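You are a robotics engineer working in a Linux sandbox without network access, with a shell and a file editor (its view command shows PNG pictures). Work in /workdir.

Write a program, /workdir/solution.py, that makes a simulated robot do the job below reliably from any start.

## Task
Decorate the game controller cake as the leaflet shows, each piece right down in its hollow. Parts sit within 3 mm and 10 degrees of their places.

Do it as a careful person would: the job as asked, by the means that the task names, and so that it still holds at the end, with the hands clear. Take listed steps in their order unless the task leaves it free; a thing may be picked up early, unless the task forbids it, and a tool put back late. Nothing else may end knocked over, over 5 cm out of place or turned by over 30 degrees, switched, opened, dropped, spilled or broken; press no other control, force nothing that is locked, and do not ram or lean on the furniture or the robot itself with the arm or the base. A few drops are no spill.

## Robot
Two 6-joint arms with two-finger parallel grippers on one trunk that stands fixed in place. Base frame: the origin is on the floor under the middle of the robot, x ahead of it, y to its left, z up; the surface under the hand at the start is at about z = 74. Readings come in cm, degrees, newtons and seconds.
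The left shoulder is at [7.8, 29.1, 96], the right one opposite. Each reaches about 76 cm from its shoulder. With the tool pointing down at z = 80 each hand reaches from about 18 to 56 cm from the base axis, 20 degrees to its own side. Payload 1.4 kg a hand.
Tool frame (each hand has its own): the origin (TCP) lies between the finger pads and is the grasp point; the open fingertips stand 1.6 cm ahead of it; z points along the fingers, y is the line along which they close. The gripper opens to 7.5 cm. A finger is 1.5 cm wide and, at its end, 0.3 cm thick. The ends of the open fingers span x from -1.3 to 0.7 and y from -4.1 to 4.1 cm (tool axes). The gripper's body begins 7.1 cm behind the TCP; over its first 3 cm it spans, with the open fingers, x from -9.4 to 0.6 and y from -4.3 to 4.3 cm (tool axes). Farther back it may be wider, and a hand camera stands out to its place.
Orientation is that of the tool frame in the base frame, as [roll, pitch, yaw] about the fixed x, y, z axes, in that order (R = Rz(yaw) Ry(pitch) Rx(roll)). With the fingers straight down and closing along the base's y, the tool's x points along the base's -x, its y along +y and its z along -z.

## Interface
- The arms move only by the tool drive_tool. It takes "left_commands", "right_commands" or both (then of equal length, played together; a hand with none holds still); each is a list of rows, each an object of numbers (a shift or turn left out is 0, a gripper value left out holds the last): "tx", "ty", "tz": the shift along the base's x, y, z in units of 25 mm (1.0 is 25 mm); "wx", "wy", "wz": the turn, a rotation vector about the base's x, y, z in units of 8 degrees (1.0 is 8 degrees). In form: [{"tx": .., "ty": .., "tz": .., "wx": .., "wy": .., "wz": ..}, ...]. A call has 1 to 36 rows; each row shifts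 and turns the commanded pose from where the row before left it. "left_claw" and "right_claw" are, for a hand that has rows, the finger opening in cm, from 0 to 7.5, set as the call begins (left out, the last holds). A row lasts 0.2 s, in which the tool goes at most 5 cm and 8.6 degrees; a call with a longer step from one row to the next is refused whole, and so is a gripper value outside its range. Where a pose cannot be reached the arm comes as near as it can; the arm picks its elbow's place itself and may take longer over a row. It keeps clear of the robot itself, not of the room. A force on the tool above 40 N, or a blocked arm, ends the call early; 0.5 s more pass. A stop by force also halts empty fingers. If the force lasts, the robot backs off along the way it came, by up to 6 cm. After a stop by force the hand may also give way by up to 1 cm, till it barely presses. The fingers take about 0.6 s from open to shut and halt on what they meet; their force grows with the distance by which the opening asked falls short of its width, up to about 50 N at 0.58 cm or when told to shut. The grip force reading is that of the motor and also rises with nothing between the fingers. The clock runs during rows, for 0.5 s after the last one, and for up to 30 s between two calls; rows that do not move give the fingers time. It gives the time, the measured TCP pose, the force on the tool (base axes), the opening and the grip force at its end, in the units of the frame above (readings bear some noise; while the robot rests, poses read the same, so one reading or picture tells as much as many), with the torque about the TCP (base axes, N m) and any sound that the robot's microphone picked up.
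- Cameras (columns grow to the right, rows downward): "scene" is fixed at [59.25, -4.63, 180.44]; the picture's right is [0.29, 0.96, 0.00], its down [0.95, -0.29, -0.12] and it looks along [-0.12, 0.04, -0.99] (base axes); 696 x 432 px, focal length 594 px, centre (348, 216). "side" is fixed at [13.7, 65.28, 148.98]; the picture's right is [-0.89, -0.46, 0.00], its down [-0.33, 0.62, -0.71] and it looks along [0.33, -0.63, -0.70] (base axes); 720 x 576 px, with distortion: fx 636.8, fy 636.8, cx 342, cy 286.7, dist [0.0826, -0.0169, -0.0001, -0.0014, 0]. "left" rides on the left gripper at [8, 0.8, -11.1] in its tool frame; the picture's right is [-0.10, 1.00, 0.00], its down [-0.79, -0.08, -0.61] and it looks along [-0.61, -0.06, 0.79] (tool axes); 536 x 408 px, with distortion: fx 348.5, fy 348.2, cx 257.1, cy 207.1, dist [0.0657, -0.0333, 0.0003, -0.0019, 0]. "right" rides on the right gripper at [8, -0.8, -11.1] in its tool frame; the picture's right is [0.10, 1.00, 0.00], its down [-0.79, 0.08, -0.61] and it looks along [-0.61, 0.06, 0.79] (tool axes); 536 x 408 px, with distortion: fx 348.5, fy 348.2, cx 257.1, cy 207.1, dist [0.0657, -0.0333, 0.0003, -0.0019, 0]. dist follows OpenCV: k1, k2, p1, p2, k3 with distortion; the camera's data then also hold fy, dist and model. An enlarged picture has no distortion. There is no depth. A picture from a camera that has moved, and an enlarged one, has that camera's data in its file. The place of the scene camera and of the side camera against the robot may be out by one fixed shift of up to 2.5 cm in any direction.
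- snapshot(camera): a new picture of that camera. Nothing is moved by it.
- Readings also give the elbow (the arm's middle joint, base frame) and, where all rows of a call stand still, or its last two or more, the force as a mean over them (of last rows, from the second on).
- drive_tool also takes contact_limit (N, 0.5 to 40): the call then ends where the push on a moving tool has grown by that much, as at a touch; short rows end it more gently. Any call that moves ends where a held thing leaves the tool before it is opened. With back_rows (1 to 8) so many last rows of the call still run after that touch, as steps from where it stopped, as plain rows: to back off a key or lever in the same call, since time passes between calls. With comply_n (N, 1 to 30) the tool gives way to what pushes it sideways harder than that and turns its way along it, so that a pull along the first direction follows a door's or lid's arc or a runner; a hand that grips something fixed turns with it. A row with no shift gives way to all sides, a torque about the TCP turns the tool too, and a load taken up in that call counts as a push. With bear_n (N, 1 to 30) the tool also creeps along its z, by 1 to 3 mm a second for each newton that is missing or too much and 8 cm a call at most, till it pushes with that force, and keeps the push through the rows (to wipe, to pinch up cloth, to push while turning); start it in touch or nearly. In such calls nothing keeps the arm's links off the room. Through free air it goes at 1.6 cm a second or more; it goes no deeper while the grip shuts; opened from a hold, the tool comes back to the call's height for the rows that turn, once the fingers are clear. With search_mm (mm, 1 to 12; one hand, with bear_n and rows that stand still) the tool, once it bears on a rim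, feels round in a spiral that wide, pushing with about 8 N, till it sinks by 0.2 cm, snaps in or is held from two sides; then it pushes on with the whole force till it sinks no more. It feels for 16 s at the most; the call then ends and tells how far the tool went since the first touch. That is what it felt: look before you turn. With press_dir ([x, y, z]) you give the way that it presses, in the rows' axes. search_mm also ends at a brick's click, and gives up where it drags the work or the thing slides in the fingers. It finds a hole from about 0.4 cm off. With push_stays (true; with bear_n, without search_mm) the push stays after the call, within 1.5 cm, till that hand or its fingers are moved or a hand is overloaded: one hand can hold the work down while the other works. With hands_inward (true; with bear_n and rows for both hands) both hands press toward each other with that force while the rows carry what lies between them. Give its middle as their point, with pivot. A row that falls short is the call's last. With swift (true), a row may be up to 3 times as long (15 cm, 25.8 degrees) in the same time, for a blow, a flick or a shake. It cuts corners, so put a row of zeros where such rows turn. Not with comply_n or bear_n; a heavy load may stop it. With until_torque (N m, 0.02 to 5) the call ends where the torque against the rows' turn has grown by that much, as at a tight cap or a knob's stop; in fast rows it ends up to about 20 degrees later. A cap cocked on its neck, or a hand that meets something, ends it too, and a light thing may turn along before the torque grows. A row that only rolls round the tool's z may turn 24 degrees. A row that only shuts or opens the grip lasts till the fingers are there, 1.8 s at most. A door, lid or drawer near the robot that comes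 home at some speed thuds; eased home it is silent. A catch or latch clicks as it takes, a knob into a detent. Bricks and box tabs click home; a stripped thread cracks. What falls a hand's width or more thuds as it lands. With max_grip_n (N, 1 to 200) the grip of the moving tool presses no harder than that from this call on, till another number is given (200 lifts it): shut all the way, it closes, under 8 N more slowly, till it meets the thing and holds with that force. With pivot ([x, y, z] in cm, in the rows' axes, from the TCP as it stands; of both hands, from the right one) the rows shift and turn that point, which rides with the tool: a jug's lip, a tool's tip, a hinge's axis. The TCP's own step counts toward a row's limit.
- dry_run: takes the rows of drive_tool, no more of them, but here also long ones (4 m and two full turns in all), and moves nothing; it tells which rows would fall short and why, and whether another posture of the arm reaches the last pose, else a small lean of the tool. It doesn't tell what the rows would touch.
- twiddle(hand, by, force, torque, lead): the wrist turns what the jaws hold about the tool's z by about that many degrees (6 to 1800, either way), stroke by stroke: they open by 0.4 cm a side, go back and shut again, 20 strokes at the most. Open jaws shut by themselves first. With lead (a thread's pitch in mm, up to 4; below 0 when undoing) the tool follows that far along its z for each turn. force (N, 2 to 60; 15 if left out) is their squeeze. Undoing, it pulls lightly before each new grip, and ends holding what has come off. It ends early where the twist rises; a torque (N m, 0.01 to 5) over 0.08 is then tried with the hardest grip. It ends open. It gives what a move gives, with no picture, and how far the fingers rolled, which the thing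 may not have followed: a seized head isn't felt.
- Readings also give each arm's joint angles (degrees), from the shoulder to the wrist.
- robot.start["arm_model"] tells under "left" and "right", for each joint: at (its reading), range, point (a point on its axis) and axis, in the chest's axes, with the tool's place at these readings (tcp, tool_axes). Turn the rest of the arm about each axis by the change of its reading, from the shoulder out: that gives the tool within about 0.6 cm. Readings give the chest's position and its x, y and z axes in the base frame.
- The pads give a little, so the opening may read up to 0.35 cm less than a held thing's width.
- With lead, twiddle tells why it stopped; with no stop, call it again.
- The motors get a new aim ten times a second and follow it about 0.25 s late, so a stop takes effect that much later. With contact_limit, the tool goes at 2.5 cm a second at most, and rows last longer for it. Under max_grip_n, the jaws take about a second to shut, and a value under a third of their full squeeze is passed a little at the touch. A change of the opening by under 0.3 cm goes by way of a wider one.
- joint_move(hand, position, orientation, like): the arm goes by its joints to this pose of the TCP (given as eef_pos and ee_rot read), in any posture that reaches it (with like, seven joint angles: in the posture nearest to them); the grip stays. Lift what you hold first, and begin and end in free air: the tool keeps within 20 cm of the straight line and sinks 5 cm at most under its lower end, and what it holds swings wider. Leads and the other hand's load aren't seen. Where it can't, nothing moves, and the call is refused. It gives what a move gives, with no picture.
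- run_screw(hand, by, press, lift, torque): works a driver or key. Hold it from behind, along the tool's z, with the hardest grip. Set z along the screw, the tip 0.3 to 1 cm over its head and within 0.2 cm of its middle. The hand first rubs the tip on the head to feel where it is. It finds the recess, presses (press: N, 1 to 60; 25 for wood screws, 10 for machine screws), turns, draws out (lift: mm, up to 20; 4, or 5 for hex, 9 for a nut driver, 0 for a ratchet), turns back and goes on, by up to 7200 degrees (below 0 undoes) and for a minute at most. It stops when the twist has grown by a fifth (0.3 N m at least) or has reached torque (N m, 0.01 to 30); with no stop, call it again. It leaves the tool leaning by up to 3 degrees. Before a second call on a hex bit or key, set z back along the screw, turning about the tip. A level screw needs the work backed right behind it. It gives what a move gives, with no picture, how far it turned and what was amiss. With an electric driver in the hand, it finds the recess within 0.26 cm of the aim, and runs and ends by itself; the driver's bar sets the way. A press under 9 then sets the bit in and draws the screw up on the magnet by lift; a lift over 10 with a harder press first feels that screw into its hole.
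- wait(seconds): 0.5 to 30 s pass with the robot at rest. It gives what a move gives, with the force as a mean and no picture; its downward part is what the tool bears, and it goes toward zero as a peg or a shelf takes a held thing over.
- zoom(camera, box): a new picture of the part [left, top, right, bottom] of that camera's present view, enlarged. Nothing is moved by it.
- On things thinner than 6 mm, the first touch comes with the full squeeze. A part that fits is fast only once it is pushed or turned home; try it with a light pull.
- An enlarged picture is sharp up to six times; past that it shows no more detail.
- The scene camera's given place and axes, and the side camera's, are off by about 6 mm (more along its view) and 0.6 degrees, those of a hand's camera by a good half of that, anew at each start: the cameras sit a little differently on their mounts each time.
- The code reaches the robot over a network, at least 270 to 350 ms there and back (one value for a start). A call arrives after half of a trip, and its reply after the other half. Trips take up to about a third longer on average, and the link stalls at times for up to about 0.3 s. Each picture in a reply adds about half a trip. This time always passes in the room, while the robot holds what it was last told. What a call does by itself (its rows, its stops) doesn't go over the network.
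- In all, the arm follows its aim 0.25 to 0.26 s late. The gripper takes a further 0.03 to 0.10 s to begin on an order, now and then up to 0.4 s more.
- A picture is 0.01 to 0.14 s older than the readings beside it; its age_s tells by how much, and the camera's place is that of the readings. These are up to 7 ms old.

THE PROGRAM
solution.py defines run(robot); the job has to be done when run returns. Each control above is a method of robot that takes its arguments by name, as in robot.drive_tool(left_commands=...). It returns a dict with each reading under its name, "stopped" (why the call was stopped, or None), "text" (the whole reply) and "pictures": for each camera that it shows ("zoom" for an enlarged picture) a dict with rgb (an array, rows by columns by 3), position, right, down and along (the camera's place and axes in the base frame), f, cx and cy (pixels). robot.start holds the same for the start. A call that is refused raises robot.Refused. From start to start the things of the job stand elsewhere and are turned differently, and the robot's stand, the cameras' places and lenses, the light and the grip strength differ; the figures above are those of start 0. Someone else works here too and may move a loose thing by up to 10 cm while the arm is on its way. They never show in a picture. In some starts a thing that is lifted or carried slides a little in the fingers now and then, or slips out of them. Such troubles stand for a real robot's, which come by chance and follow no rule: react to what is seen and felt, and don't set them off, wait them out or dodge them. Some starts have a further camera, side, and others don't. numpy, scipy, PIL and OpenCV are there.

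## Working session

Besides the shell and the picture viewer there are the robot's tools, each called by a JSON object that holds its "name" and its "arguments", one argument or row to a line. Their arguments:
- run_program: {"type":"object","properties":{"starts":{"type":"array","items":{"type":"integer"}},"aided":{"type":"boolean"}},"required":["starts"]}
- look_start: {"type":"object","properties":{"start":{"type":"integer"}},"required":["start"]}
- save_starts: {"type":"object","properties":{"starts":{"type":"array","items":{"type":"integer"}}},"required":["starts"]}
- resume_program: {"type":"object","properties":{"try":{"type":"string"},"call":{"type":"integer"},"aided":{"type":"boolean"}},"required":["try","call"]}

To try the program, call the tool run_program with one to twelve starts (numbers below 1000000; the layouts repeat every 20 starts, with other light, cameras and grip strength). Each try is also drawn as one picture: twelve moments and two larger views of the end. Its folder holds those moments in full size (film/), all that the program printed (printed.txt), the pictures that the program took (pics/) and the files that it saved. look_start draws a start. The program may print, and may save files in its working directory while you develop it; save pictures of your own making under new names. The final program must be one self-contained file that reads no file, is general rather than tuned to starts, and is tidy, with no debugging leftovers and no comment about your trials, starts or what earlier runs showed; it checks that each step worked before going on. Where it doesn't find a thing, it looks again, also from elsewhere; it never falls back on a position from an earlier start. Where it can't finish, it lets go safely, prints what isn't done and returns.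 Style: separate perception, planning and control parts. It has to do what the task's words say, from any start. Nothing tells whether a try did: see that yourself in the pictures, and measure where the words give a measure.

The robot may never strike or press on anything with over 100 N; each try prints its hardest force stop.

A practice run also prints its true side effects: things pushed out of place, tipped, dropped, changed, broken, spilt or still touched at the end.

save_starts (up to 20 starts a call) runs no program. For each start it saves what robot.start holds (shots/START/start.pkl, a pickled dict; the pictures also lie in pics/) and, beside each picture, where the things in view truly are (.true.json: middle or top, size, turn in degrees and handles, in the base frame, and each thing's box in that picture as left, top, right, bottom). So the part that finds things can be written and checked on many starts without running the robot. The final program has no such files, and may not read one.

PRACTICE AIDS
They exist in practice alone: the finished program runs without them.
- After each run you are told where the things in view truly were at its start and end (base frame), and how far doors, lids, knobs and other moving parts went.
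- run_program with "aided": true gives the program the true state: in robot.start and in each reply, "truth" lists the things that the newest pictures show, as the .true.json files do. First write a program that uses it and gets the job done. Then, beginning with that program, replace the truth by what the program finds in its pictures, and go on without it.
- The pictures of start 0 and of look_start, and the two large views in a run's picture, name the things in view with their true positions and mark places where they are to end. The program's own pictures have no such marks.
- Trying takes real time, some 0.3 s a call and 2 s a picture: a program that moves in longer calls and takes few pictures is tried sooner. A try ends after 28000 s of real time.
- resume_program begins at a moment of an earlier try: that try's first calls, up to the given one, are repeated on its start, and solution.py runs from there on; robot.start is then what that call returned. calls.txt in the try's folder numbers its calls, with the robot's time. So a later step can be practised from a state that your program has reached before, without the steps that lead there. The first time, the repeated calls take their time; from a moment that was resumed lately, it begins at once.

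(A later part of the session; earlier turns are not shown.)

View /workdir/view/a.png

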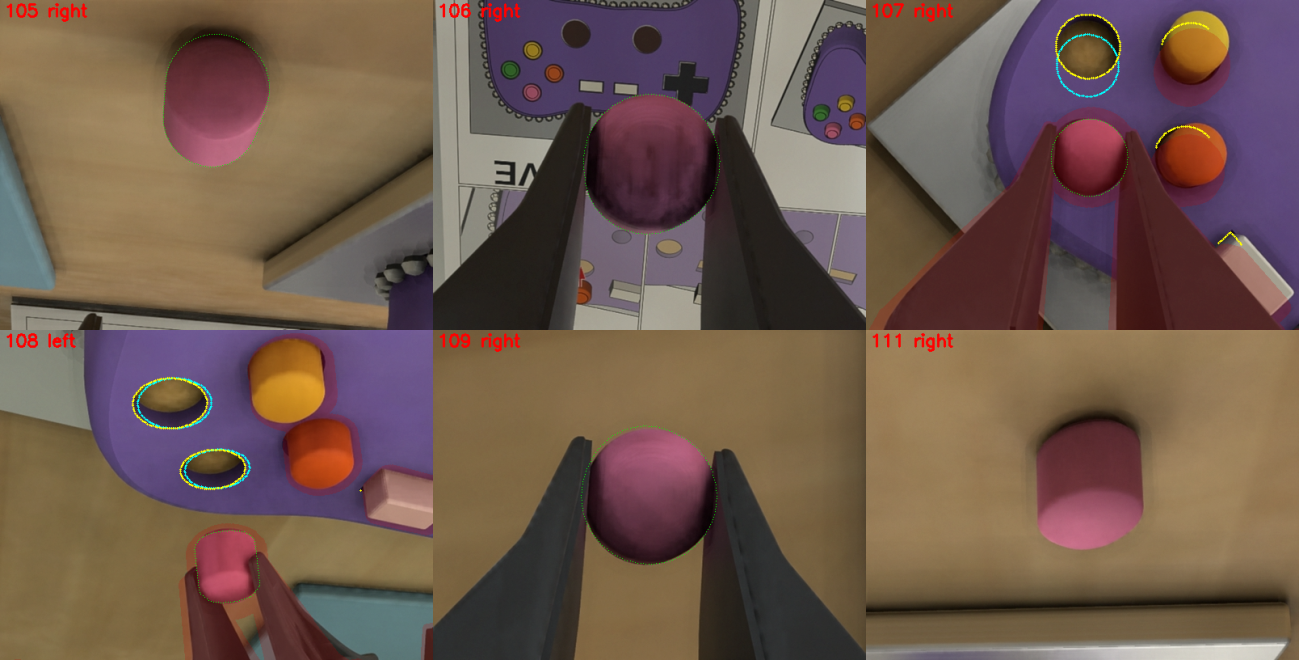

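```bash
cd /workdir && ls && wc -l src/* && cat build.sh && cat src/a_*.py
```

```text
__pycache__
bexp.sh
build.sh
data
dev.py
exp
lay.py
mont.py
mv.py
mv2.py
mv3.py
mv4.py
pics
plot.py
runs
shots
solution.py
src
start0
t1.py
t10.py
t11.py
t12.py
t13.py
t14.py
t15.py
t16.py
t17.py
t18.py
t19.py
t2.py
t20.py
t21.py
t22.py
t23.py
t24.py
t25.py
t26.py
t27.py
t28.py
t29.py
t3.py
t30.py
t4.py
t5.py
t6.py
t7.py
t8.py
t9.py
tr.py
v0.py
view
   155 src/a_geometry.py
   177 src/b_models.py
   358 src/c_vision.py
   122 src/d_calibration.py
   399 src/e_scene.py
   338 src/g_planning.py
   211 src/h_control.py
   454 src/i_job.py
  2214 total
#!/bin/bash
# build.sh [final|verbose] [extra file]
cd /workdir
if [ "$1" = final ]; then cat src/[a-z]_*.py > solution.py
else (echo "import os; os.environ['OMP_NUM_THREADS']=os.environ['OPENBLAS_NUM_THREADS']='1'"; cat src/[a-z]_*.py; [ "$1" = verbose ] && echo "VERBOSE=True" || echo "VERBOSE=False"; [ -n "$2" ] && cat $2; cat exp/devtail.py) > solution.py; fi
python -m py_compile solution.py && wc -l solution.py
import copy
import itertools
from dataclasses import dataclass, field, replace
from functools import cache, cached_property

import cv2
import numpy as np
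from scipy import ndimage
from scipy.linalg import block_diag
from scipy.optimize import least_squares
from scipy.spatial.transform import Rotation

# =====================================================================================================================
# Geometry. Lengths are in cm, angles in radians, poses are 4 x 4 matrices.
# =====================================================================================================================

DEG = np.pi / 180
EX, EY, EZ = np.eye(3)
SHOULDER = 1  # the number of the first pitch joint


class Setback(Exception):
    """Something went otherwise than planned; it is worth looking again and making a new plan."""


def unit(v):
    v = np.asarray(v, float)
    return v / np.maximum(np.linalg.norm(v, axis=-1, keepdims=True), 1e-12)


def turn(vector):
    """Rotation matrix (or matrices) of a rotation vector (or vectors)."""
    return Rotation.from_rotvec(np.asarray(vector, float)).as_matrix()


def turn_vector(matrix):
    return Rotation.from_matrix(matrix).as_rotvec()


def about(axis, angle):
    """Rotations about the x, y or z axis (0, 1 or 2) by an array of angles."""
    c, s = np.cos(angle), np.sin(angle)
    i, j = (axis + 1) % 3, (axis + 2) % 3
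    matrix = np.zeros(np.shape(angle) + (3, 3))
    matrix[..., axis, axis] = 1
    matrix[..., i, i], matrix[..., i, j], matrix[..., j, i], matrix[..., j, j] = c, -s, s, c
    return matrix


def pose(rotation=np.eye(3), position=np.zeros(3)):
    rotation, position = np.asarray(rotation, float), np.asarray(position, float)
    matrix = np.zeros(np.broadcast_shapes(rotation.shape[:-2], position.shape[:-1]) + (4, 4))
    matrix[..., :3, :3], matrix[..., :3, 3], matrix[..., 3, 3] = rotation, position, 1
    return matrix


def inverse(matrix):
    rotation = np.swapaxes(matrix[..., :3, :3], -1, -2)
    return pose(rotation, -(rotation @ matrix[..., :3, 3:])[..., 0])


def carry(matrix, points):
    """The points of a frame, seen from outside it."""
    return np.asarray(points, float) @ np.swapaxes(matrix[..., :3, :3], -1, -2) + matrix[..., None, :3, 3]


def shifted(matrix, shift):
    return pose(matrix[..., :3, :3], matrix[..., :3, 3] + shift)


def nudged(matrix, step):
    """The pose shifted by step[:3] and turned about its own origin by step[3:], both in outer axes."""
    return pose(turn(step[3:]) @ matrix[:3, :3], matrix[:3, 3] + step[:3])


def difference(to, start):
    """The step that nudges the pose `start` to the pose `to`."""
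    return np.r_[to[:3, 3] - start[:3, 3], turn_vector(to[:3, :3] @ start[:3, :3].T)]


def angle_between(a, b):
    return np.arccos(np.clip(np.sum(unit(a) * unit(b), -1), -1, 1))


def wrapped(angle):
    return (angle + np.pi) % (2 * np.pi) - np.pi


class Kinematics:
    """Closed-form kinematics of one arm.

    Its six angles are the swing, three pitches, the side lean and the roll; all are signed alike for both arms.
    """

    DOWN = np.diag([-1.0, 1.0, -1.0])
    MOVING = [0, 1, 3, 4, 5, 6]

    def __init__(self, model, chest):
        points, axes = np.array(model["point"])[self.MOVING], np.array(model["axis"])[self.MOVING]
        tool = np.array(model["tool_axes"]).T
        out = np.cross(axes[1], EZ)
        along = np.linalg.lstsq(np.c_[axes[4], -axes[5]], points[5] - points[4], rcond=None)[0][0]
        wrist = points[4] + along * axes[4]
        links = [points[2] - points[1], points[3] - points[2], wrist - points[3]]
        self.base = np.r_[points[0, :2], points[1, 2]] + chest
        self.offset = (points[1] - points[0]) @ out
        self.lengths = np.linalg.norm(links, axis=1)
        self.tcp = tool.T @ (model["tcp"] - wrist)
        self.sign = np.sign([axes[0, 2], 1, 1, 1, axes[4] @ np.cross(links[2], axes[1]), -axes[5] @ tool[:, 2]])
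        self.zero = np.array([0, 0, 0, 0, 90, 0])
        at = self.from_readings(model["at"])
        self.crank = at[1] + at[2] - np.arctan2(links[1] @ out, links[1][2])
        ends = [self.from_readings(end) for end in np.array(model["range"]).T]
        self.low, self.high = np.min(ends, 0), np.max(ends, 0)

    def from_readings(self, degrees):
        return self.sign * (np.array(degrees)[self.MOVING] - self.zero) * DEG

    def to_readings(self, q):
        return np.insert(self.sign * q / DEG + self.zero, 2, 0)

    def joints(self, q):
        """Places of the shoulder, the elbow, the wrist's pitch joint and the wrist's centre: (..., 4, 3)."""
        out = np.stack([np.cos(q[..., 0]), np.sin(q[..., 0]), 0 * q[..., 0]], -1)
        pitches = np.cumsum(q[..., 1:4], -1) - [0, self.crank, 0]
        links = self.lengths[:, None] * (np.sin(pitches)[..., None] * out[..., None, :] + np.cos(pitches)[..., None] * EZ)
        shoulder = (self.base + self.offset * out)[..., None, :]
        return np.concatenate([shoulder, shoulder + np.cumsum(links, -2)], -2)

    def forward(self, q):
        q = np.asarray(q, float)
        rotation = (about(2, q[..., 0]) @ about(1, q[..., 1:4].sum(-1) - np.pi) @ about(0, q[..., 4])
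                    @ about(2, q[..., 5]) @ self.DOWN)
        return pose(rotation, self.joints(q)[..., 3, :] + rotation @ self.tcp)

    def solve(self, tool):
        """Elbow-up angles for tool poses; NaN where the arm is too short."""
        wrist = tool[..., :3, 3] - tool[..., :3, :3] @ self.tcp - self.base
        swing = np.arctan2(wrist[..., 1], wrist[..., 0])
        m = about(2, -swing) @ tool[..., :3, :3] @ self.DOWN
        pitch = np.arctan2(m[..., 0, 2], m[..., 2, 2]) + np.pi
        lean, roll = -np.arcsin(np.clip(m[..., 1, 2], -1, 1)), np.arctan2(m[..., 1, 0], m[..., 1, 1])
        a, b, c = self.lengths
        out = np.hypot(wrist[..., 0], wrist[..., 1]) - self.offset - c * np.sin(pitch)
        up = wrist[..., 2] - c * np.cos(pitch)
        cosine = (out ** 2 + up ** 2 - a * a - b * b) / (2 * a * b)
        bend = np.arccos(np.where(np.abs(cosine) <= 1, cosine, np.nan))
        shoulder = np.arctan2(out, up) - np.arctan2(b * np.sin(bend), a + b * np.cos(bend))
        elbow = bend + self.crank
        return np.stack([swing, shoulder, elbow, pitch - shoulder - elbow, lean, roll], -1)

    def room(self, q):
        """How far each angle is from the nearer end of its range; the elbow's range ends where it is straight."""
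        low = np.maximum(self.low, np.where(np.arange(6) == 2, self.crank + 18 * DEG, -np.inf))
        return np.nan_to_num(np.minimum(q - low, self.high - q), nan=-1.0)
```

```bash
cd /workdir && cat src/b_*.py src/c_*.py
```

```text
# =====================================================================================================================
# Shapes of the pieces, the cake and the gripper, and what the leaflet asks for.
# =====================================================================================================================


def revolved(profile):
    """Points of a round body about the z axis, from (radius, height) pairs."""
    angles = np.linspace(0, 2 * np.pi, 32, endpoint=False)
    return np.array([(r * np.cos(a), r * np.sin(a), z) for r, z in profile for a in angles])


def rounded_box(size, radius):
    signs = np.array(list(itertools.product((-1, 1), repeat=3)))
    ways = unit(list(itertools.product((0, 1), repeat=3))[1:])
    return (signs[:, None] * (np.array(size) / 2 - radius + radius * ways)).reshape(-1, 3)


def yaws(count):
    return about(2, np.arange(count) * 2 * np.pi / count)


@dataclass
class Pinch:
    """Two opposite faces, or lines, at which fingers can hold a shape; they lie along x and z of the frame."""

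    frame: np.ndarray
    width: float
    half: tuple  # half their size along x and z
    cost: float = 0.0


@dataclass(eq=False)
class Shape:
    """A union of convex parts about its middle, with z up when it stands as it should."""

    parts: list
    alike: np.ndarray = field(default_factory=lambda: yaws(1))  # turns that leave it looking the same
    rests: tuple = ()  # its axes that point up when it lies still on a level surface, the upright one first
    pinches: tuple = ()
    round: bool = False

    def __post_init__(self):
        self.points = np.vstack(self.parts)
        self.size = np.ptp(self.points, axis=0)
        self.radius = np.linalg.norm(self.points, axis=1).max()

    def area(self):
        """About how large its main colour shows from any side."""
        return 1.1 * np.prod(np.ptp(self.parts[0] if self.round else self.points, axis=0)) ** (2 / 3)

    def drop(self, rotation):
        """How far its lowest point is under its middle."""
        return -(rotation[..., 2, :] @ self.points.T).min(-1)


OVER = about(0, np.pi)
BUTTON = Shape([revolved([(0.87, -0.95), (0.995, -0.79), (0.995, 0.66), (0.76, 0.9), (0, 0.96)])], yaws(36), (EZ, EX, -EZ),
               (Pinch(pose(position=-0.07 * EZ), 2.0, (0, 0.72)),), True)
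BAR = Shape([rounded_box((2.6, 1.2, 1.8), 0.15)], np.r_[yaws(2), yaws(2) @ OVER], (EZ, EY, EX),
            (Pinch(pose(), 1.2, (1.15, 0.75)), Pinch(pose(about(2, 90 * DEG)), 2.6, (0.45, 0.75))))
CROSS = Shape([rounded_box((5, 1.7, 1.8), 0.15), rounded_box((1.7, 5, 1.8), 0.15)], np.r_[yaws(4), yaws(4) @ OVER],
              (EZ, EX, unit([1, 1, 0])), (Pinch(pose(), 5.0, (0.7, 0.75)), Pinch(pose(position=1.7 * EX), 1.7, (0.65, 0.75), 2)))
STICK = Shape([revolved([(1.6, 1.2), (1.6, 2.08), (1.3, 2.3), (0, 2.45)]),
               revolved([(0.62, -2.45), (0.7, -2.37), (0.7, 1.2)])], yaws(36), (EZ, unit([0.97, 0, 0.24]), -EZ),
              (Pinch(pose(position=1.64 * EZ), 3.2, (0, 0.44)), Pinch(pose(position=-0.6 * EZ), 1.4, (0, 1.7), 0.5)), True)
BOARD = Shape([rounded_box((17, 19, 1), 0.2)])
HOLDER = Shape([rounded_box((11, 3, 1.8), 0.05)])
HOLDER_ON_BOARD = pose(position=(0, 5, 1.4))


@dataclass(eq=False)
class Thing:
    name: str
    shape: Shape
    colours: tuple  # for each part of the shape, the names of the colours that it may show
    pose: np.ndarray = None
    sure: bool = False  # whether the pose is from a close look, with nothing having happened since

    def parts(self):
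        return [carry(self.pose, part) for part in self.shape.parts]


@dataclass(eq=False)
class Hollow:
    """A hollow in the cake's frame: x along the cake toward the buttons, y away from the grips, z = 0 at the top."""

    piece: str
    place: tuple
    depth: float
    rim: np.ndarray  # counterclockwise, about the place

    def seat(self):
        """The pose of its piece when that is right down in it."""
        return pose(position=(*self.place, PIECES[self.piece][0].size[2] / 2 - self.depth))

    def rim_points(self):
        return np.c_[self.rim + self.place, np.zeros(len(self.rim))]


def ring(radius):
    return revolved([(radius, 0)])[:, :2]


def quarters(corners):
    return np.vstack([np.array(corners) @ rotation[:2, :2].T for rotation in yaws(4)])


PIECES = {"cross": (CROSS, ("black", "black")), "bar": (BAR, ("white",)), "stick": (STICK, ("brown", "tan")),
          **{colour + " button": (BUTTON, (colour,)) for colour in ("orange", "pink", "green", "yellow", "red")}}
SLOT = np.array([(1.38, -0.68), (1.38, 0.68), (-1.38, 0.68), (-1.38, -0.68)])
STEPS = [
    [Hollow("cross", (-8.8, 2.5), 0.6, quarters([(2.58, -0.93), (2.58, 0.93), (0.93, 0.93)]))],
    [Hollow("bar", (x, 3.7), 0.6, SLOT) for x in (-2, 2)],
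    [Hollow(colour + " button", place, 0.6, ring(1.08)) for colour, place in
     (("orange", (6.3, 2.5)), ("pink", (8.8, 5)), ("green", (11.3, 2.5)), ("yellow", (8.8, 0)))],
    [Hollow("stick", (x, -2.3), 2.0, ring(0.78)) for x in (-4, 4)],
]
HOLLOWS = [hollow for step in STEPS for hollow in step]

TABLE_LEVEL, CAKE_HEIGHT, TRAY_HEIGHT = 74.0, 6.0, 0.9
CAKE_HALF = np.array([(0, -5.7), (6.5, -6), (7.8, -6.4), (9.9, -8.2), (11.2, -8.5), (12.7, -8.2), (13.8, -7), (14.2, -4.3),
                      (13.6, 2.9), (12.6, 5.7), (11.4, 7), (9.5, 7.9), (7.5, 7.95), (3.5, 6.9)])
CAKE_TOP = np.c_[np.r_[CAKE_HALF, CAKE_HALF[:0:-1] * [-1, 1]], np.zeros(2 * len(CAKE_HALF) - 1)]
CAKE_BODY = np.r_[CAKE_TOP, CAKE_TOP * 1.05 - (CAKE_HEIGHT - TRAY_HEIGHT) * EZ]
TRAY = rounded_box((32, 21, TRAY_HEIGHT), 0) + (TRAY_HEIGHT / 2 - CAKE_HEIGHT) * EZ

# Sections of a finger from the tip back: z, the two ends in x, and its thickness at these two ends.
FINGER = np.array([(1.6, 0.55, -0.6, 0.25, 0.25), (-1.4, 0.6, -3.4, 0.8, 0.8), (-3.5, 0.6, -5.35, 1.75, 1.2),
                   (-4.5, 0.6, -6.85, 2.15, 1.5), (-5.2, 0.6, -9.3, 2.45, 1.5), (-7.4, 0.6, -9.3, 2.7, 2.7)])


def finger_parts(opening):
    sections = [np.array([(near, 0, z), (far, 0, z), (near, thick, z), (far, thin, z)]) + opening / 2 * EY
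                for z, near, far, thick, thin in FINGER]
    return [np.r_[a, b] * [1, side, 1] for a, b in zip(sections, sections[1:]) for side in (-1, 1)]


def gripper_parts(opening):
    """Convex parts of the gripper in the tool's frame: the fingers, the body and the wrist."""
    body = rounded_box((10, 2 * max(4.3, opening / 2 + 2.7), 4.4), 0) + [-4.4, 0, -7.9]
    wrist = rounded_box((10, 7, 12), 1.5) + [-6, 0, -16]
    return finger_parts(opening) + [body, wrist]


def lattice(xs, ys, zs):
    return np.array(list(itertools.product(xs, ys, zs)), float)


def finger_section(z):
    """The two ends of a finger in x, and its thickness there, at these depths."""
    return [np.interp(-z, -FINGER[:, 0], column) for column in FINGER[:, 1:].T]


def gripper_surface():
    """Points all over the shut gripper and its camera, from the fingertips back, and the way each moves on opening."""
    z = np.array([1.6, 1.1, 0.4, -0.5, -1.4, -2.4, -3.5, -4.8])
    near, far, thick, thin = finger_section(z)
    lines = [(near, thick), (far, thin), (near, 0 * z), (far, 0 * z)]
    finger = np.stack([np.c_[x, y + 1e-6, z] * [1, side, 1] for x, y in lines for side in (-1, 1)], 1).reshape(-1, 3)
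    moving = np.r_[finger, lattice((0.6, -4.4, -9.4), (-2.7, 2.7), (-6.5,))]
    fixed = np.r_[lattice(np.linspace(0.6, -9.4, 4), np.linspace(-4.3, 4.3, 4), (-5.7,)),
                  lattice((1.5, -10), (-3, 3), (-10, -16)), lattice((5,), (-1.5, 1.5), (-13,)), CAMERA_BOX]
    return np.r_[moving, fixed], np.r_[np.sign(moving) * EY, 0 * fixed]


def gripper_points(openings, count=None):
    points, ways = GRIPPER_SURFACE
    return points[:count] + np.asarray(openings)[..., None, None] / 2 * ways[:count]


CAMERA_BOX = lattice((-1.1, 1.1), (-1.9, 1.9), (-1.1, 1.1)) @ about(1, 37 * DEG) + [8.65, 0, -11.9]
GRIPPER_SURFACE, TIP_POINTS = gripper_surface(), 24
# Balls that hold the hand, in the tool's frame, and the radius of those that hold the links.
HAND_BALLS = np.array([(-1, 0, -1.5, 4.5), (-4.4, 0, -7, 7), (-3, 0, -14, 7), (8, 0, -12.5, 3.2)])
LINK_RADIUS = 5.5
BEAM = lattice((0, 18), (-46, 46), (76, 87.5))  # on which the arms stand, with a margin

# =====================================================================================================================
# Perception, first part: pictures, colours, and fitting shapes to edges.
# =====================================================================================================================

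# Mean and spread of log(red / green), log(blue / green) and log(brightness), all relative to the table's wood.
COLOURS = {
    "wood": ((0.0, 0.0, 0.0), (0.05, 0.07, 0.35)),
    "tan": ((0.05, -0.22, -0.25), (0.06, 0.08, 0.4)),
    "purple": ((0.06, 0.87, -0.15), (0.07, 0.14, 0.45)),
    "teal": ((-0.42, 0.39, -0.1), (0.07, 0.08, 0.4)),
    "blue": ((-0.65, 0.72, -0.5), (0.1, 0.1, 0.4)),
    "white": ((-0.13, 0.26, 0.05), (0.06, 0.08, 0.38)),
    "black": ((-0.16, 0.36, -1.15), (0.07, 0.09, 0.3)),
    "brown": ((0.13, 0.14, -0.85), (0.1, 0.08, 0.3)),
    "pink": ((0.42, 0.53, -0.1), (0.12, 0.1, 0.4)),
    "red": ((1.0, 0.32, -0.6), (0.17, 0.14, 0.4)),
    "orange": ((0.52, -0.62, -0.4), (0.13, 0.22, 0.4)),
    "yellow": ((0.01, -0.85, -0.2), (0.1, 0.22, 0.4)),
    "green": ((-0.72, -0.38, -0.6), (0.16, 0.2, 0.4)),
}
WOOD_TINT = np.array([0.18, -0.39])


def sampled(image, pixels):
    """The image at fractional pixels, given as an array of rows by columns by two."""
    pixels = np.clip(pixels, -1e3, 1e4).astype(np.float32)
    return cv2.remap(image, pixels[..., 0], pixels[..., 1], cv2.INTER_LINEAR, borderMode=cv2.BORDER_REPLICATE)


def blurred(image, sigma):
    return cv2.GaussianBlur(image.astype(np.float32), (0, 0), sigma)


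def disc(radius):
    return cv2.getStructuringElement(cv2.MORPH_ELLIPSE, (2 * int(round(radius)) + 1,) * 2)


def fill(canvas, corners, value=1):
    cv2.fillPoly(canvas, [np.int32(np.clip(corners, -5e3, 5e3) * 8)], value, shift=3)


def hull(points):
    """Indices of the corners of the convex hull of 2-d points, counterclockwise with y up."""
    return cv2.convexHull(np.float32(points), returnPoints=False)[:, 0]


class View:
    """A picture without distortion, with the place of its camera and what the own gripper covers of it."""

    def __init__(self, picture, body, posture, opening, other_arm=()):
        self.image = picture["rgb"].astype(np.float32)
        self.focal, self.centre = picture["f"], np.array([picture["cx"], picture["cy"]]) - 0.5
        self.size = np.array(self.image.shape[1::-1])
        self.body, self.posture, self.opening, self.other_arm = body, posture, opening, other_arm
        self.update()

    def update(self):
        """Takes up what is now known of the arm and its camera."""
        self.tool = self.body.tool(self.posture)
        self.pose = self.tool @ self.body.mount
        self.gripper = self.mask([carry(self.tool, part) for part in gripper_parts(self.opening)[:-1]], 0.06)
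        self.covered = self.gripper | self.mask(self.other_arm, 0.15)
        self.tint = self.body.tint
        self.__dict__.pop("features", None)
        self.__dict__.pop("shares", None)

    def anchored(self, seen, true):
        """The same view with its camera moved so that a thing which it shows at one pose stands at the other."""
        view = copy.copy(self)
        view.pose, view.tool = true @ inverse(seen) @ self.pose, true @ inverse(seen) @ self.tool
        return view

    def project(self, points):
        inner = (points - self.pose[:3, 3]) @ self.pose[:3, :3]
        return inner[..., :2] / np.maximum(inner[..., 2:], 0.5) * self.focal + self.centre

    def rays(self, pixels):
        flat = (np.asarray(pixels) - self.centre) / self.focal
        return unit(np.concatenate([flat, np.ones_like(flat[..., :1])], -1) @ self.pose[:3, :3].T)

    def on_level(self, pixels, height):
        rays = self.rays(pixels)
        return self.pose[:3, 3] + rays * (height - self.pose[2, 3]) / np.minimum(rays[..., 2:], -0.02)

    def scale(self, point):
        """Pixels to the cm at a point."""
        return self.focal / np.maximum((point - self.pose[:3, 3]) @ self.pose[:3, 2], 3)

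    def shows(self, pixels, hidden):
        inside = np.all((pixels >= 1) & (pixels <= self.size - 2), -1)
        whole = np.clip(np.rint(pixels), 0, self.size - 1).astype(int)
        return inside & ~hidden[whole[..., 1], whole[..., 0]]

    def mask(self, parts, margin=0.0):
        canvas = np.zeros(self.size[::-1], np.uint8)
        for part in parts:
            if np.all((part - self.pose[:3, 3]) @ self.pose[:3, 2] < 1):
                continue
            pixels = self.project(part)
            corners = np.clip(pixels[hull(pixels)], -5e3, 5e3)
            fill(canvas, corners)
            width = int(2 * margin * self.scale(part.mean(0)))
            if width:
                cv2.polylines(canvas, [np.int32(corners)], True, 1, min(width, 200))
        return canvas > 0

    @cached_property
    def features(self):
        smooth = blurred(self.image, 1.0) + 6
        light = smooth.mean(-1)
        usual = np.clip(np.percentile(light[~self.gripper | self.gripper.all()], 60), 60, 150)
        logs = np.log(smooth)
        return np.stack([logs[..., 0] - logs[..., 1] - self.tint[0], logs[..., 2] - logs[..., 1] - self.tint[1],
                         np.log(light / usual)], -1).astype(np.float32)

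    @cached_property
    def shares(self):
        """For each colour, how likely each pixel is to have it."""
        odds = {}
        for name, (mean, spread) in COLOURS.items():
            distance = (((self.features - np.float32(mean)) / np.float32(spread)) ** 2).sum(-1)
            odds[name] = (1 + distance / 6) ** -4.5 / np.float32(np.prod(spread) ** 0.5)
        total = sum(odds.values())
        return {name: odd / total for name, odd in odds.items()}

    def share(self, names):
        return sum(self.shares[name] for name in names.split())

    def wood_tint(self):
        return self.tint + np.median(self.features[(self.shares["wood"] > 0.5) & ~self.gripper, :2], 0)


@dataclass
class Edges:
    """Points of a model, in its own frame, and where along their normals a picture shows them."""

    view: View
    points: np.ndarray
    pixels: np.ndarray
    normals: np.ndarray
    found: np.ndarray  # between 0 and 1

    def misses(self, place):
        return np.sum((self.view.project(carry(place, self.points)) - self.pixels) * self.normals, 1)

    def slopes(self, place):
        """How each miss changes with a nudge of the place."""
        view, points = self.view, carry(place, self.points)
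        inner = (points - view.pose[:3, 3]) @ view.pose[:3, :3]
        depth = -np.sum(self.normals * inner[:, :2], 1) / inner[:, 2]
        push = view.focal / inner[:, 2:] * np.c_[self.normals, depth] @ view.pose[:3, :3].T
        return np.c_[push, np.cross(points - place[:3, 3], push)]

    def support(self, place, tolerance=1.5):
        return self.found * np.exp(-0.5 * (self.misses(place) / tolerance) ** 2)


def spreads(shift, turning):
    """Six spreads of a pose, from one or three of its position and one or three of its orientation."""
    return np.r_[shift * np.ones(3), turning * np.ones(3)]


def firmness(shift, turning, axes=np.eye(3)):
    """Information matrix of a pose that is known to these spreads along and about the given axes."""
    both = np.kron(np.eye(2), axes)
    return both @ np.diag(spreads(shift, turning) ** -2) @ both.T


def settle(place, edges, tolerance, prior, firm, drifts, drift_firms):
    """Robust least squares: the place that fits the edges and the prior, where each view may be shifted a little.

    Returns the place and the views' shifts.
    """
    for _ in range(3):
        normal = block_diag(firm, *drift_firms)
        pull = normal @ np.r_[difference(place, prior), np.ravel(drifts)]
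        for index, (edge, drift) in enumerate(zip(edges, drifts)):
            misses, slopes = edge.misses(shifted(place, drift)), edge.slopes(shifted(place, drift))
            weights = edge.found / (1 + (misses / tolerance) ** 2) ** 2 / tolerance ** 2 / 3
            rows = np.zeros((len(misses), len(pull)))
            rows[:, :6], rows[:, 6 + 3 * index:9 + 3 * index] = slopes, slopes[:, :3]
            normal += rows.T @ (rows * weights[:, None])
            pull += rows.T @ (weights * misses)
        step = -np.linalg.solve(normal, pull)
        place, drifts = nudged(place, step[:6]), drifts + step[6:].reshape(-1, 3)
    return place, drifts


def along_border(corners, pixels, spacing):
    """Evenly spaced points on a closed polygon, and its normals there in the picture, which point out of it."""
    sides = np.roll(pixels, -1, 0) - pixels
    lengths = np.linalg.norm(sides, axis=1)
    ends = np.cumsum(lengths)
    at = np.linspace(0, ends[-1], int(np.clip(ends[-1] / spacing, 16, 160)), endpoint=False)
    side = np.minimum(np.searchsorted(ends, at, "right"), len(ends) - 1)
    part = 1 - (ends[side] - at) / np.maximum(lengths[side], 1e-9)
    sense = np.sign(np.sum(pixels[:, 0] * sides[:, 1] - pixels[:, 1] * sides[:, 0]))
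    points = corners[side] + part[:, None] * (np.roll(corners, -1, 0) - corners)[side]
    return points, sense * unit(sides[side, ::-1] * [1, -1])


def best_peaks(strength, score, offsets):
    """In each row, the offset of the peak of `strength` that scores best, to a part of a pixel, and that score."""
    peaks = (strength[:, 1:-1] >= strength[:, :-2]) & (strength[:, 1:-1] > strength[:, 2:])
    scores = score[:, 1:-1] * peaks
    rows, best = np.arange(len(score)), scores.argmax(1) + 1
    before, at, after = (strength[rows, best + k] for k in (-1, 0, 1))
    part = np.clip(0.5 * (before - after) / np.minimum(before - 2 * at + after, -1e-6), -0.5, 0.5)
    return offsets[best] + part, scores.max(1)


def best_shift(image, pixels, normals, reach):
    """The shift in the picture that lays a border on the steepest outward fall of the image."""
    step = max(1.0, reach / 12)
    smooth = blurred(image, 0.8 * step)
    shifts = np.stack(np.meshgrid(*[np.arange(-reach, reach + 0.1, step)] * 2), -1).reshape(-1, 1, 2)
    across = (step + 1) * normals
    fall = (sampled(smooth, pixels + shifts - across) - sampled(smooth, pixels + shifts + across)).sum(1)
    return shifts[np.argmax(fall * (1 - 0.1 * np.sum(shifts[:, 0] ** 2, 1) / reach ** 2)), 0]


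def slid(view, place, shift):
    """The place moved across the view so that its picture shifts by so many pixels."""
    return shifted(place, view.pose[:3, :2] @ shift / view.scale(place[:3, 3]))


def silhouette(view, shape, place):
    """Points of the shape on its outline in the view, their normals in the picture, and the part of each."""
    polygons = []
    for part in shape.parts:
        pixels = view.project(carry(place, part))
        corners = hull(pixels)
        polygons.append((part[corners], pixels[corners]))
    found = []
    for index, (corners, pixels) in enumerate(polygons):
        points, normals = along_border(corners, pixels, 3)
        keep = np.ones(len(points), bool)
        for _, other in polygons[:index] + polygons[index + 1:]:
            outward = unit((np.roll(other, -1, 0) - other)[:, ::-1] * [1, -1])
            keep &= (view.project(carry(place, points)) @ outward.T - np.sum(other * outward, 1)).max(1) > 1
        found.append((points[keep], normals[keep], np.full(keep.sum(), index)))
    return [np.concatenate(column) for column in zip(*found)]


@dataclass
class Sight:
    """A view of a thing: what is hidden in it, how far its camera may be off, and the level that it is sunk to."""

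    view: View
    hidden: np.ndarray
    doubt: float = 0.001
    depth_doubt: float = 0.0
    floor: float = -np.inf

    def firmness(self, point):
        along = self.depth_doubt * unit(point - self.view.pose[:3, 3])
        return np.linalg.inv(self.doubt ** 2 * np.eye(3) + np.outer(along, along))


def outline_edges(sight, thing, place, reach):
    """Edges near the thing's outline that have its colour inside and, unless the background shares it, another outside."""
    view, hidden = sight.view, sight.hidden
    points, normals, parts = silhouette(view, thing.shape, place)
    pixels = view.project(carry(place, points))
    keep = view.shows(pixels, hidden) & view.shows(pixels + 3 * normals, hidden) & (carry(place, points)[:, 2] > sight.floor)
    if not keep.any():
        return Edges(view, points[keep], pixels[keep], normals[keep], np.zeros(0))
    points, normals, parts, pixels = points[keep], normals[keep], parts[keep], pixels[keep]
    offsets = np.arange(-int(reach) - 6, int(reach) + 7.0)
    grid = pixels[:, None] + offsets[:, None] * normals[:, None]
    colour = sampled(view.image, grid)
    strength = np.linalg.norm(ndimage.gaussian_filter1d(colour, 1.2, 1, order=1), axis=2)
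    beyond = pixels[:, None] + view.scale(place[:3, 3]) * np.array([0.6, 0.9, 1.2])[:, None] * normals[:, None]
    own, behind = (np.array([sampled(view.share(names), at) for names in thing.colours])[parts, np.arange(len(parts))]
                   for at in (grid, beyond))
    own, behind = ndimage.uniform_filter1d(own, 3, 1), np.median(behind, 1, keepdims=True)
    contrast = strength / (strength + 0.02 * colour.mean(-1) + 0.3)
    score = contrast * (0.15 + np.roll(own, 3, 1)) * (1.1 - np.roll(own, -4, 1) * (1 - 0.55 * behind))
    score *= view.shows(grid, hidden) * (np.abs(offsets) <= reach) * (1 - 0.4 * (offsets / reach) ** 2)
    offset, best = best_peaks(strength, score, offsets)
    return Edges(view, points, pixels + offset[:, None] * normals, normals, np.clip((best - 0.08) / 0.3, 0, 1))


@dataclass
class Fit:
    place: np.ndarray
    support: float  # the part of the visible outline that lies on edges
    seen: int  # points of the outline that are visible
    drifts: np.ndarray = None  # for each sight, how far from the place it shows the thing
    supports: list = None  # for each sight


def fit_thing(thing, start, sights, firm, reach=0.4, prior=None, drifts=None):
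    """Moves a thing from `start` till its outline lies on the edges in all the sights."""
    place, drifts = start, np.zeros((len(sights), 3)) if drifts is None else drifts
    scales = [sight.view.scale(start[:3, 3]) for sight in sights]
    for part in (1, 1, 0.5, 0.25, 0.12, 0):
        reaches = [max(3.0, part * reach * scale) for scale in scales]
        edges = [outline_edges(sight, thing, shifted(place, drift), pixels)
                 for sight, drift, pixels in zip(sights, drifts, reaches)]
        place, drifts = settle(place, edges, max(reaches) / 2.5, start if prior is None else prior, firm, drifts,
                               [sight.firmness(start[:3, 3]) for sight in sights])
    supports = [edge.support(shifted(place, drift)) for edge, drift in zip(edges, drifts)]
    seen = sum(map(len, supports))
    return Fit(place, sum(map(np.sum, supports)) / (seen + 5), seen, drifts, [row.sum() / (len(row) + 5) for row in supports])


def rim_samples(view, cake, hidden):
    """Visible points on the rims of the hollows, and their normals in the picture."""
    borders = [along_border(rim, view.project(carry(cake, rim)), 2.5) for rim in map(Hollow.rim_points, HOLLOWS)]
    points, normals = (np.concatenate(column) for column in zip(*borders))
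    pixels = view.project(carry(cake, points))
    keep = view.shows(pixels, hidden) & view.shows(pixels + 3 * normals, hidden) & view.shows(pixels - 3 * normals, hidden)
    return points[keep], pixels[keep], normals[keep]


def rim_edges(view, cake, hidden, reach):
    """Edges near the rims at which the blue rises to that of the icing."""
    points, pixels, normals = rim_samples(view, cake, hidden)
    if not len(points):
        return Edges(view, points, pixels, normals, np.zeros(0))
    offsets = np.arange(-int(reach) - 5, int(reach) + 6.0)
    grid = pixels[:, None] + offsets[:, None] * normals[:, None]
    blue = sampled(view.image, grid)[..., 2]
    rise = ndimage.gaussian_filter1d(blue, 1.0, 1, order=1)
    icing = np.percentile(blue[:, -3], 70)
    bright = np.clip(4 * np.roll(blue, -4, 1) / icing - 2.4, 0, 1) * np.roll(sampled(view.shares["purple"], grid), -4, 1)
    score = np.maximum(rise, 0) / (np.abs(rise) + 0.02 * icing) * bright
    score *= view.shows(grid, hidden) * (np.abs(offsets) <= reach) * (1 - 0.3 * (offsets / reach) ** 2)
    offset, best = best_peaks(rise, score, offsets)
    return Edges(view, points, pixels + offset[:, None] * normals, normals, np.clip((best - 0.2) / 0.3, 0, 1))


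def icing_share(view):
    """How likely each pixel is to show the cake's lit top."""
    blue, purple = blurred(view.image[..., 2], 0.7), view.shares["purple"]
    if (purple > 0.5).sum() < 50:
        return 0 * purple
    return purple * np.clip(4 * blue / np.percentile(blue[purple > 0.5], 70) - 2.4, 0, 1)


def fit_cake(view, start, hidden, firm, reach):
    """Fits the rims of the hollows, which are expected within `reach` cm of their places at `start`.

    Returns the fit and the information matrix that the edges give it.
    """
    points, pixels, normals = rim_samples(view, start, hidden)
    if len(points) < 12:
        return Fit(start, 0.0, 0), np.zeros((6, 6))
    scale = view.scale(carry(start, points).mean(0))
    cake = slid(view, start, best_shift(-icing_share(view), pixels, normals, reach * scale))
    for part in (1, 1, 0.6, 0.35, 0.2, 0):
        pixels = max(2.5, part * min(reach / 2, 0.8) * scale)
        edges = rim_edges(view, cake, hidden, pixels)
        cake, _ = settle(cake, [edges], pixels / 2.5, start, firm, np.zeros((1, 3)), [1e6 * np.eye(3)])
    support, slopes = edges.support(cake, 1.0), edges.slopes(cake)
    return Fit(cake, support.sum() / (len(support) + 5), len(support)), slopes.T @ (slopes * support[:, None]) / 3
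```

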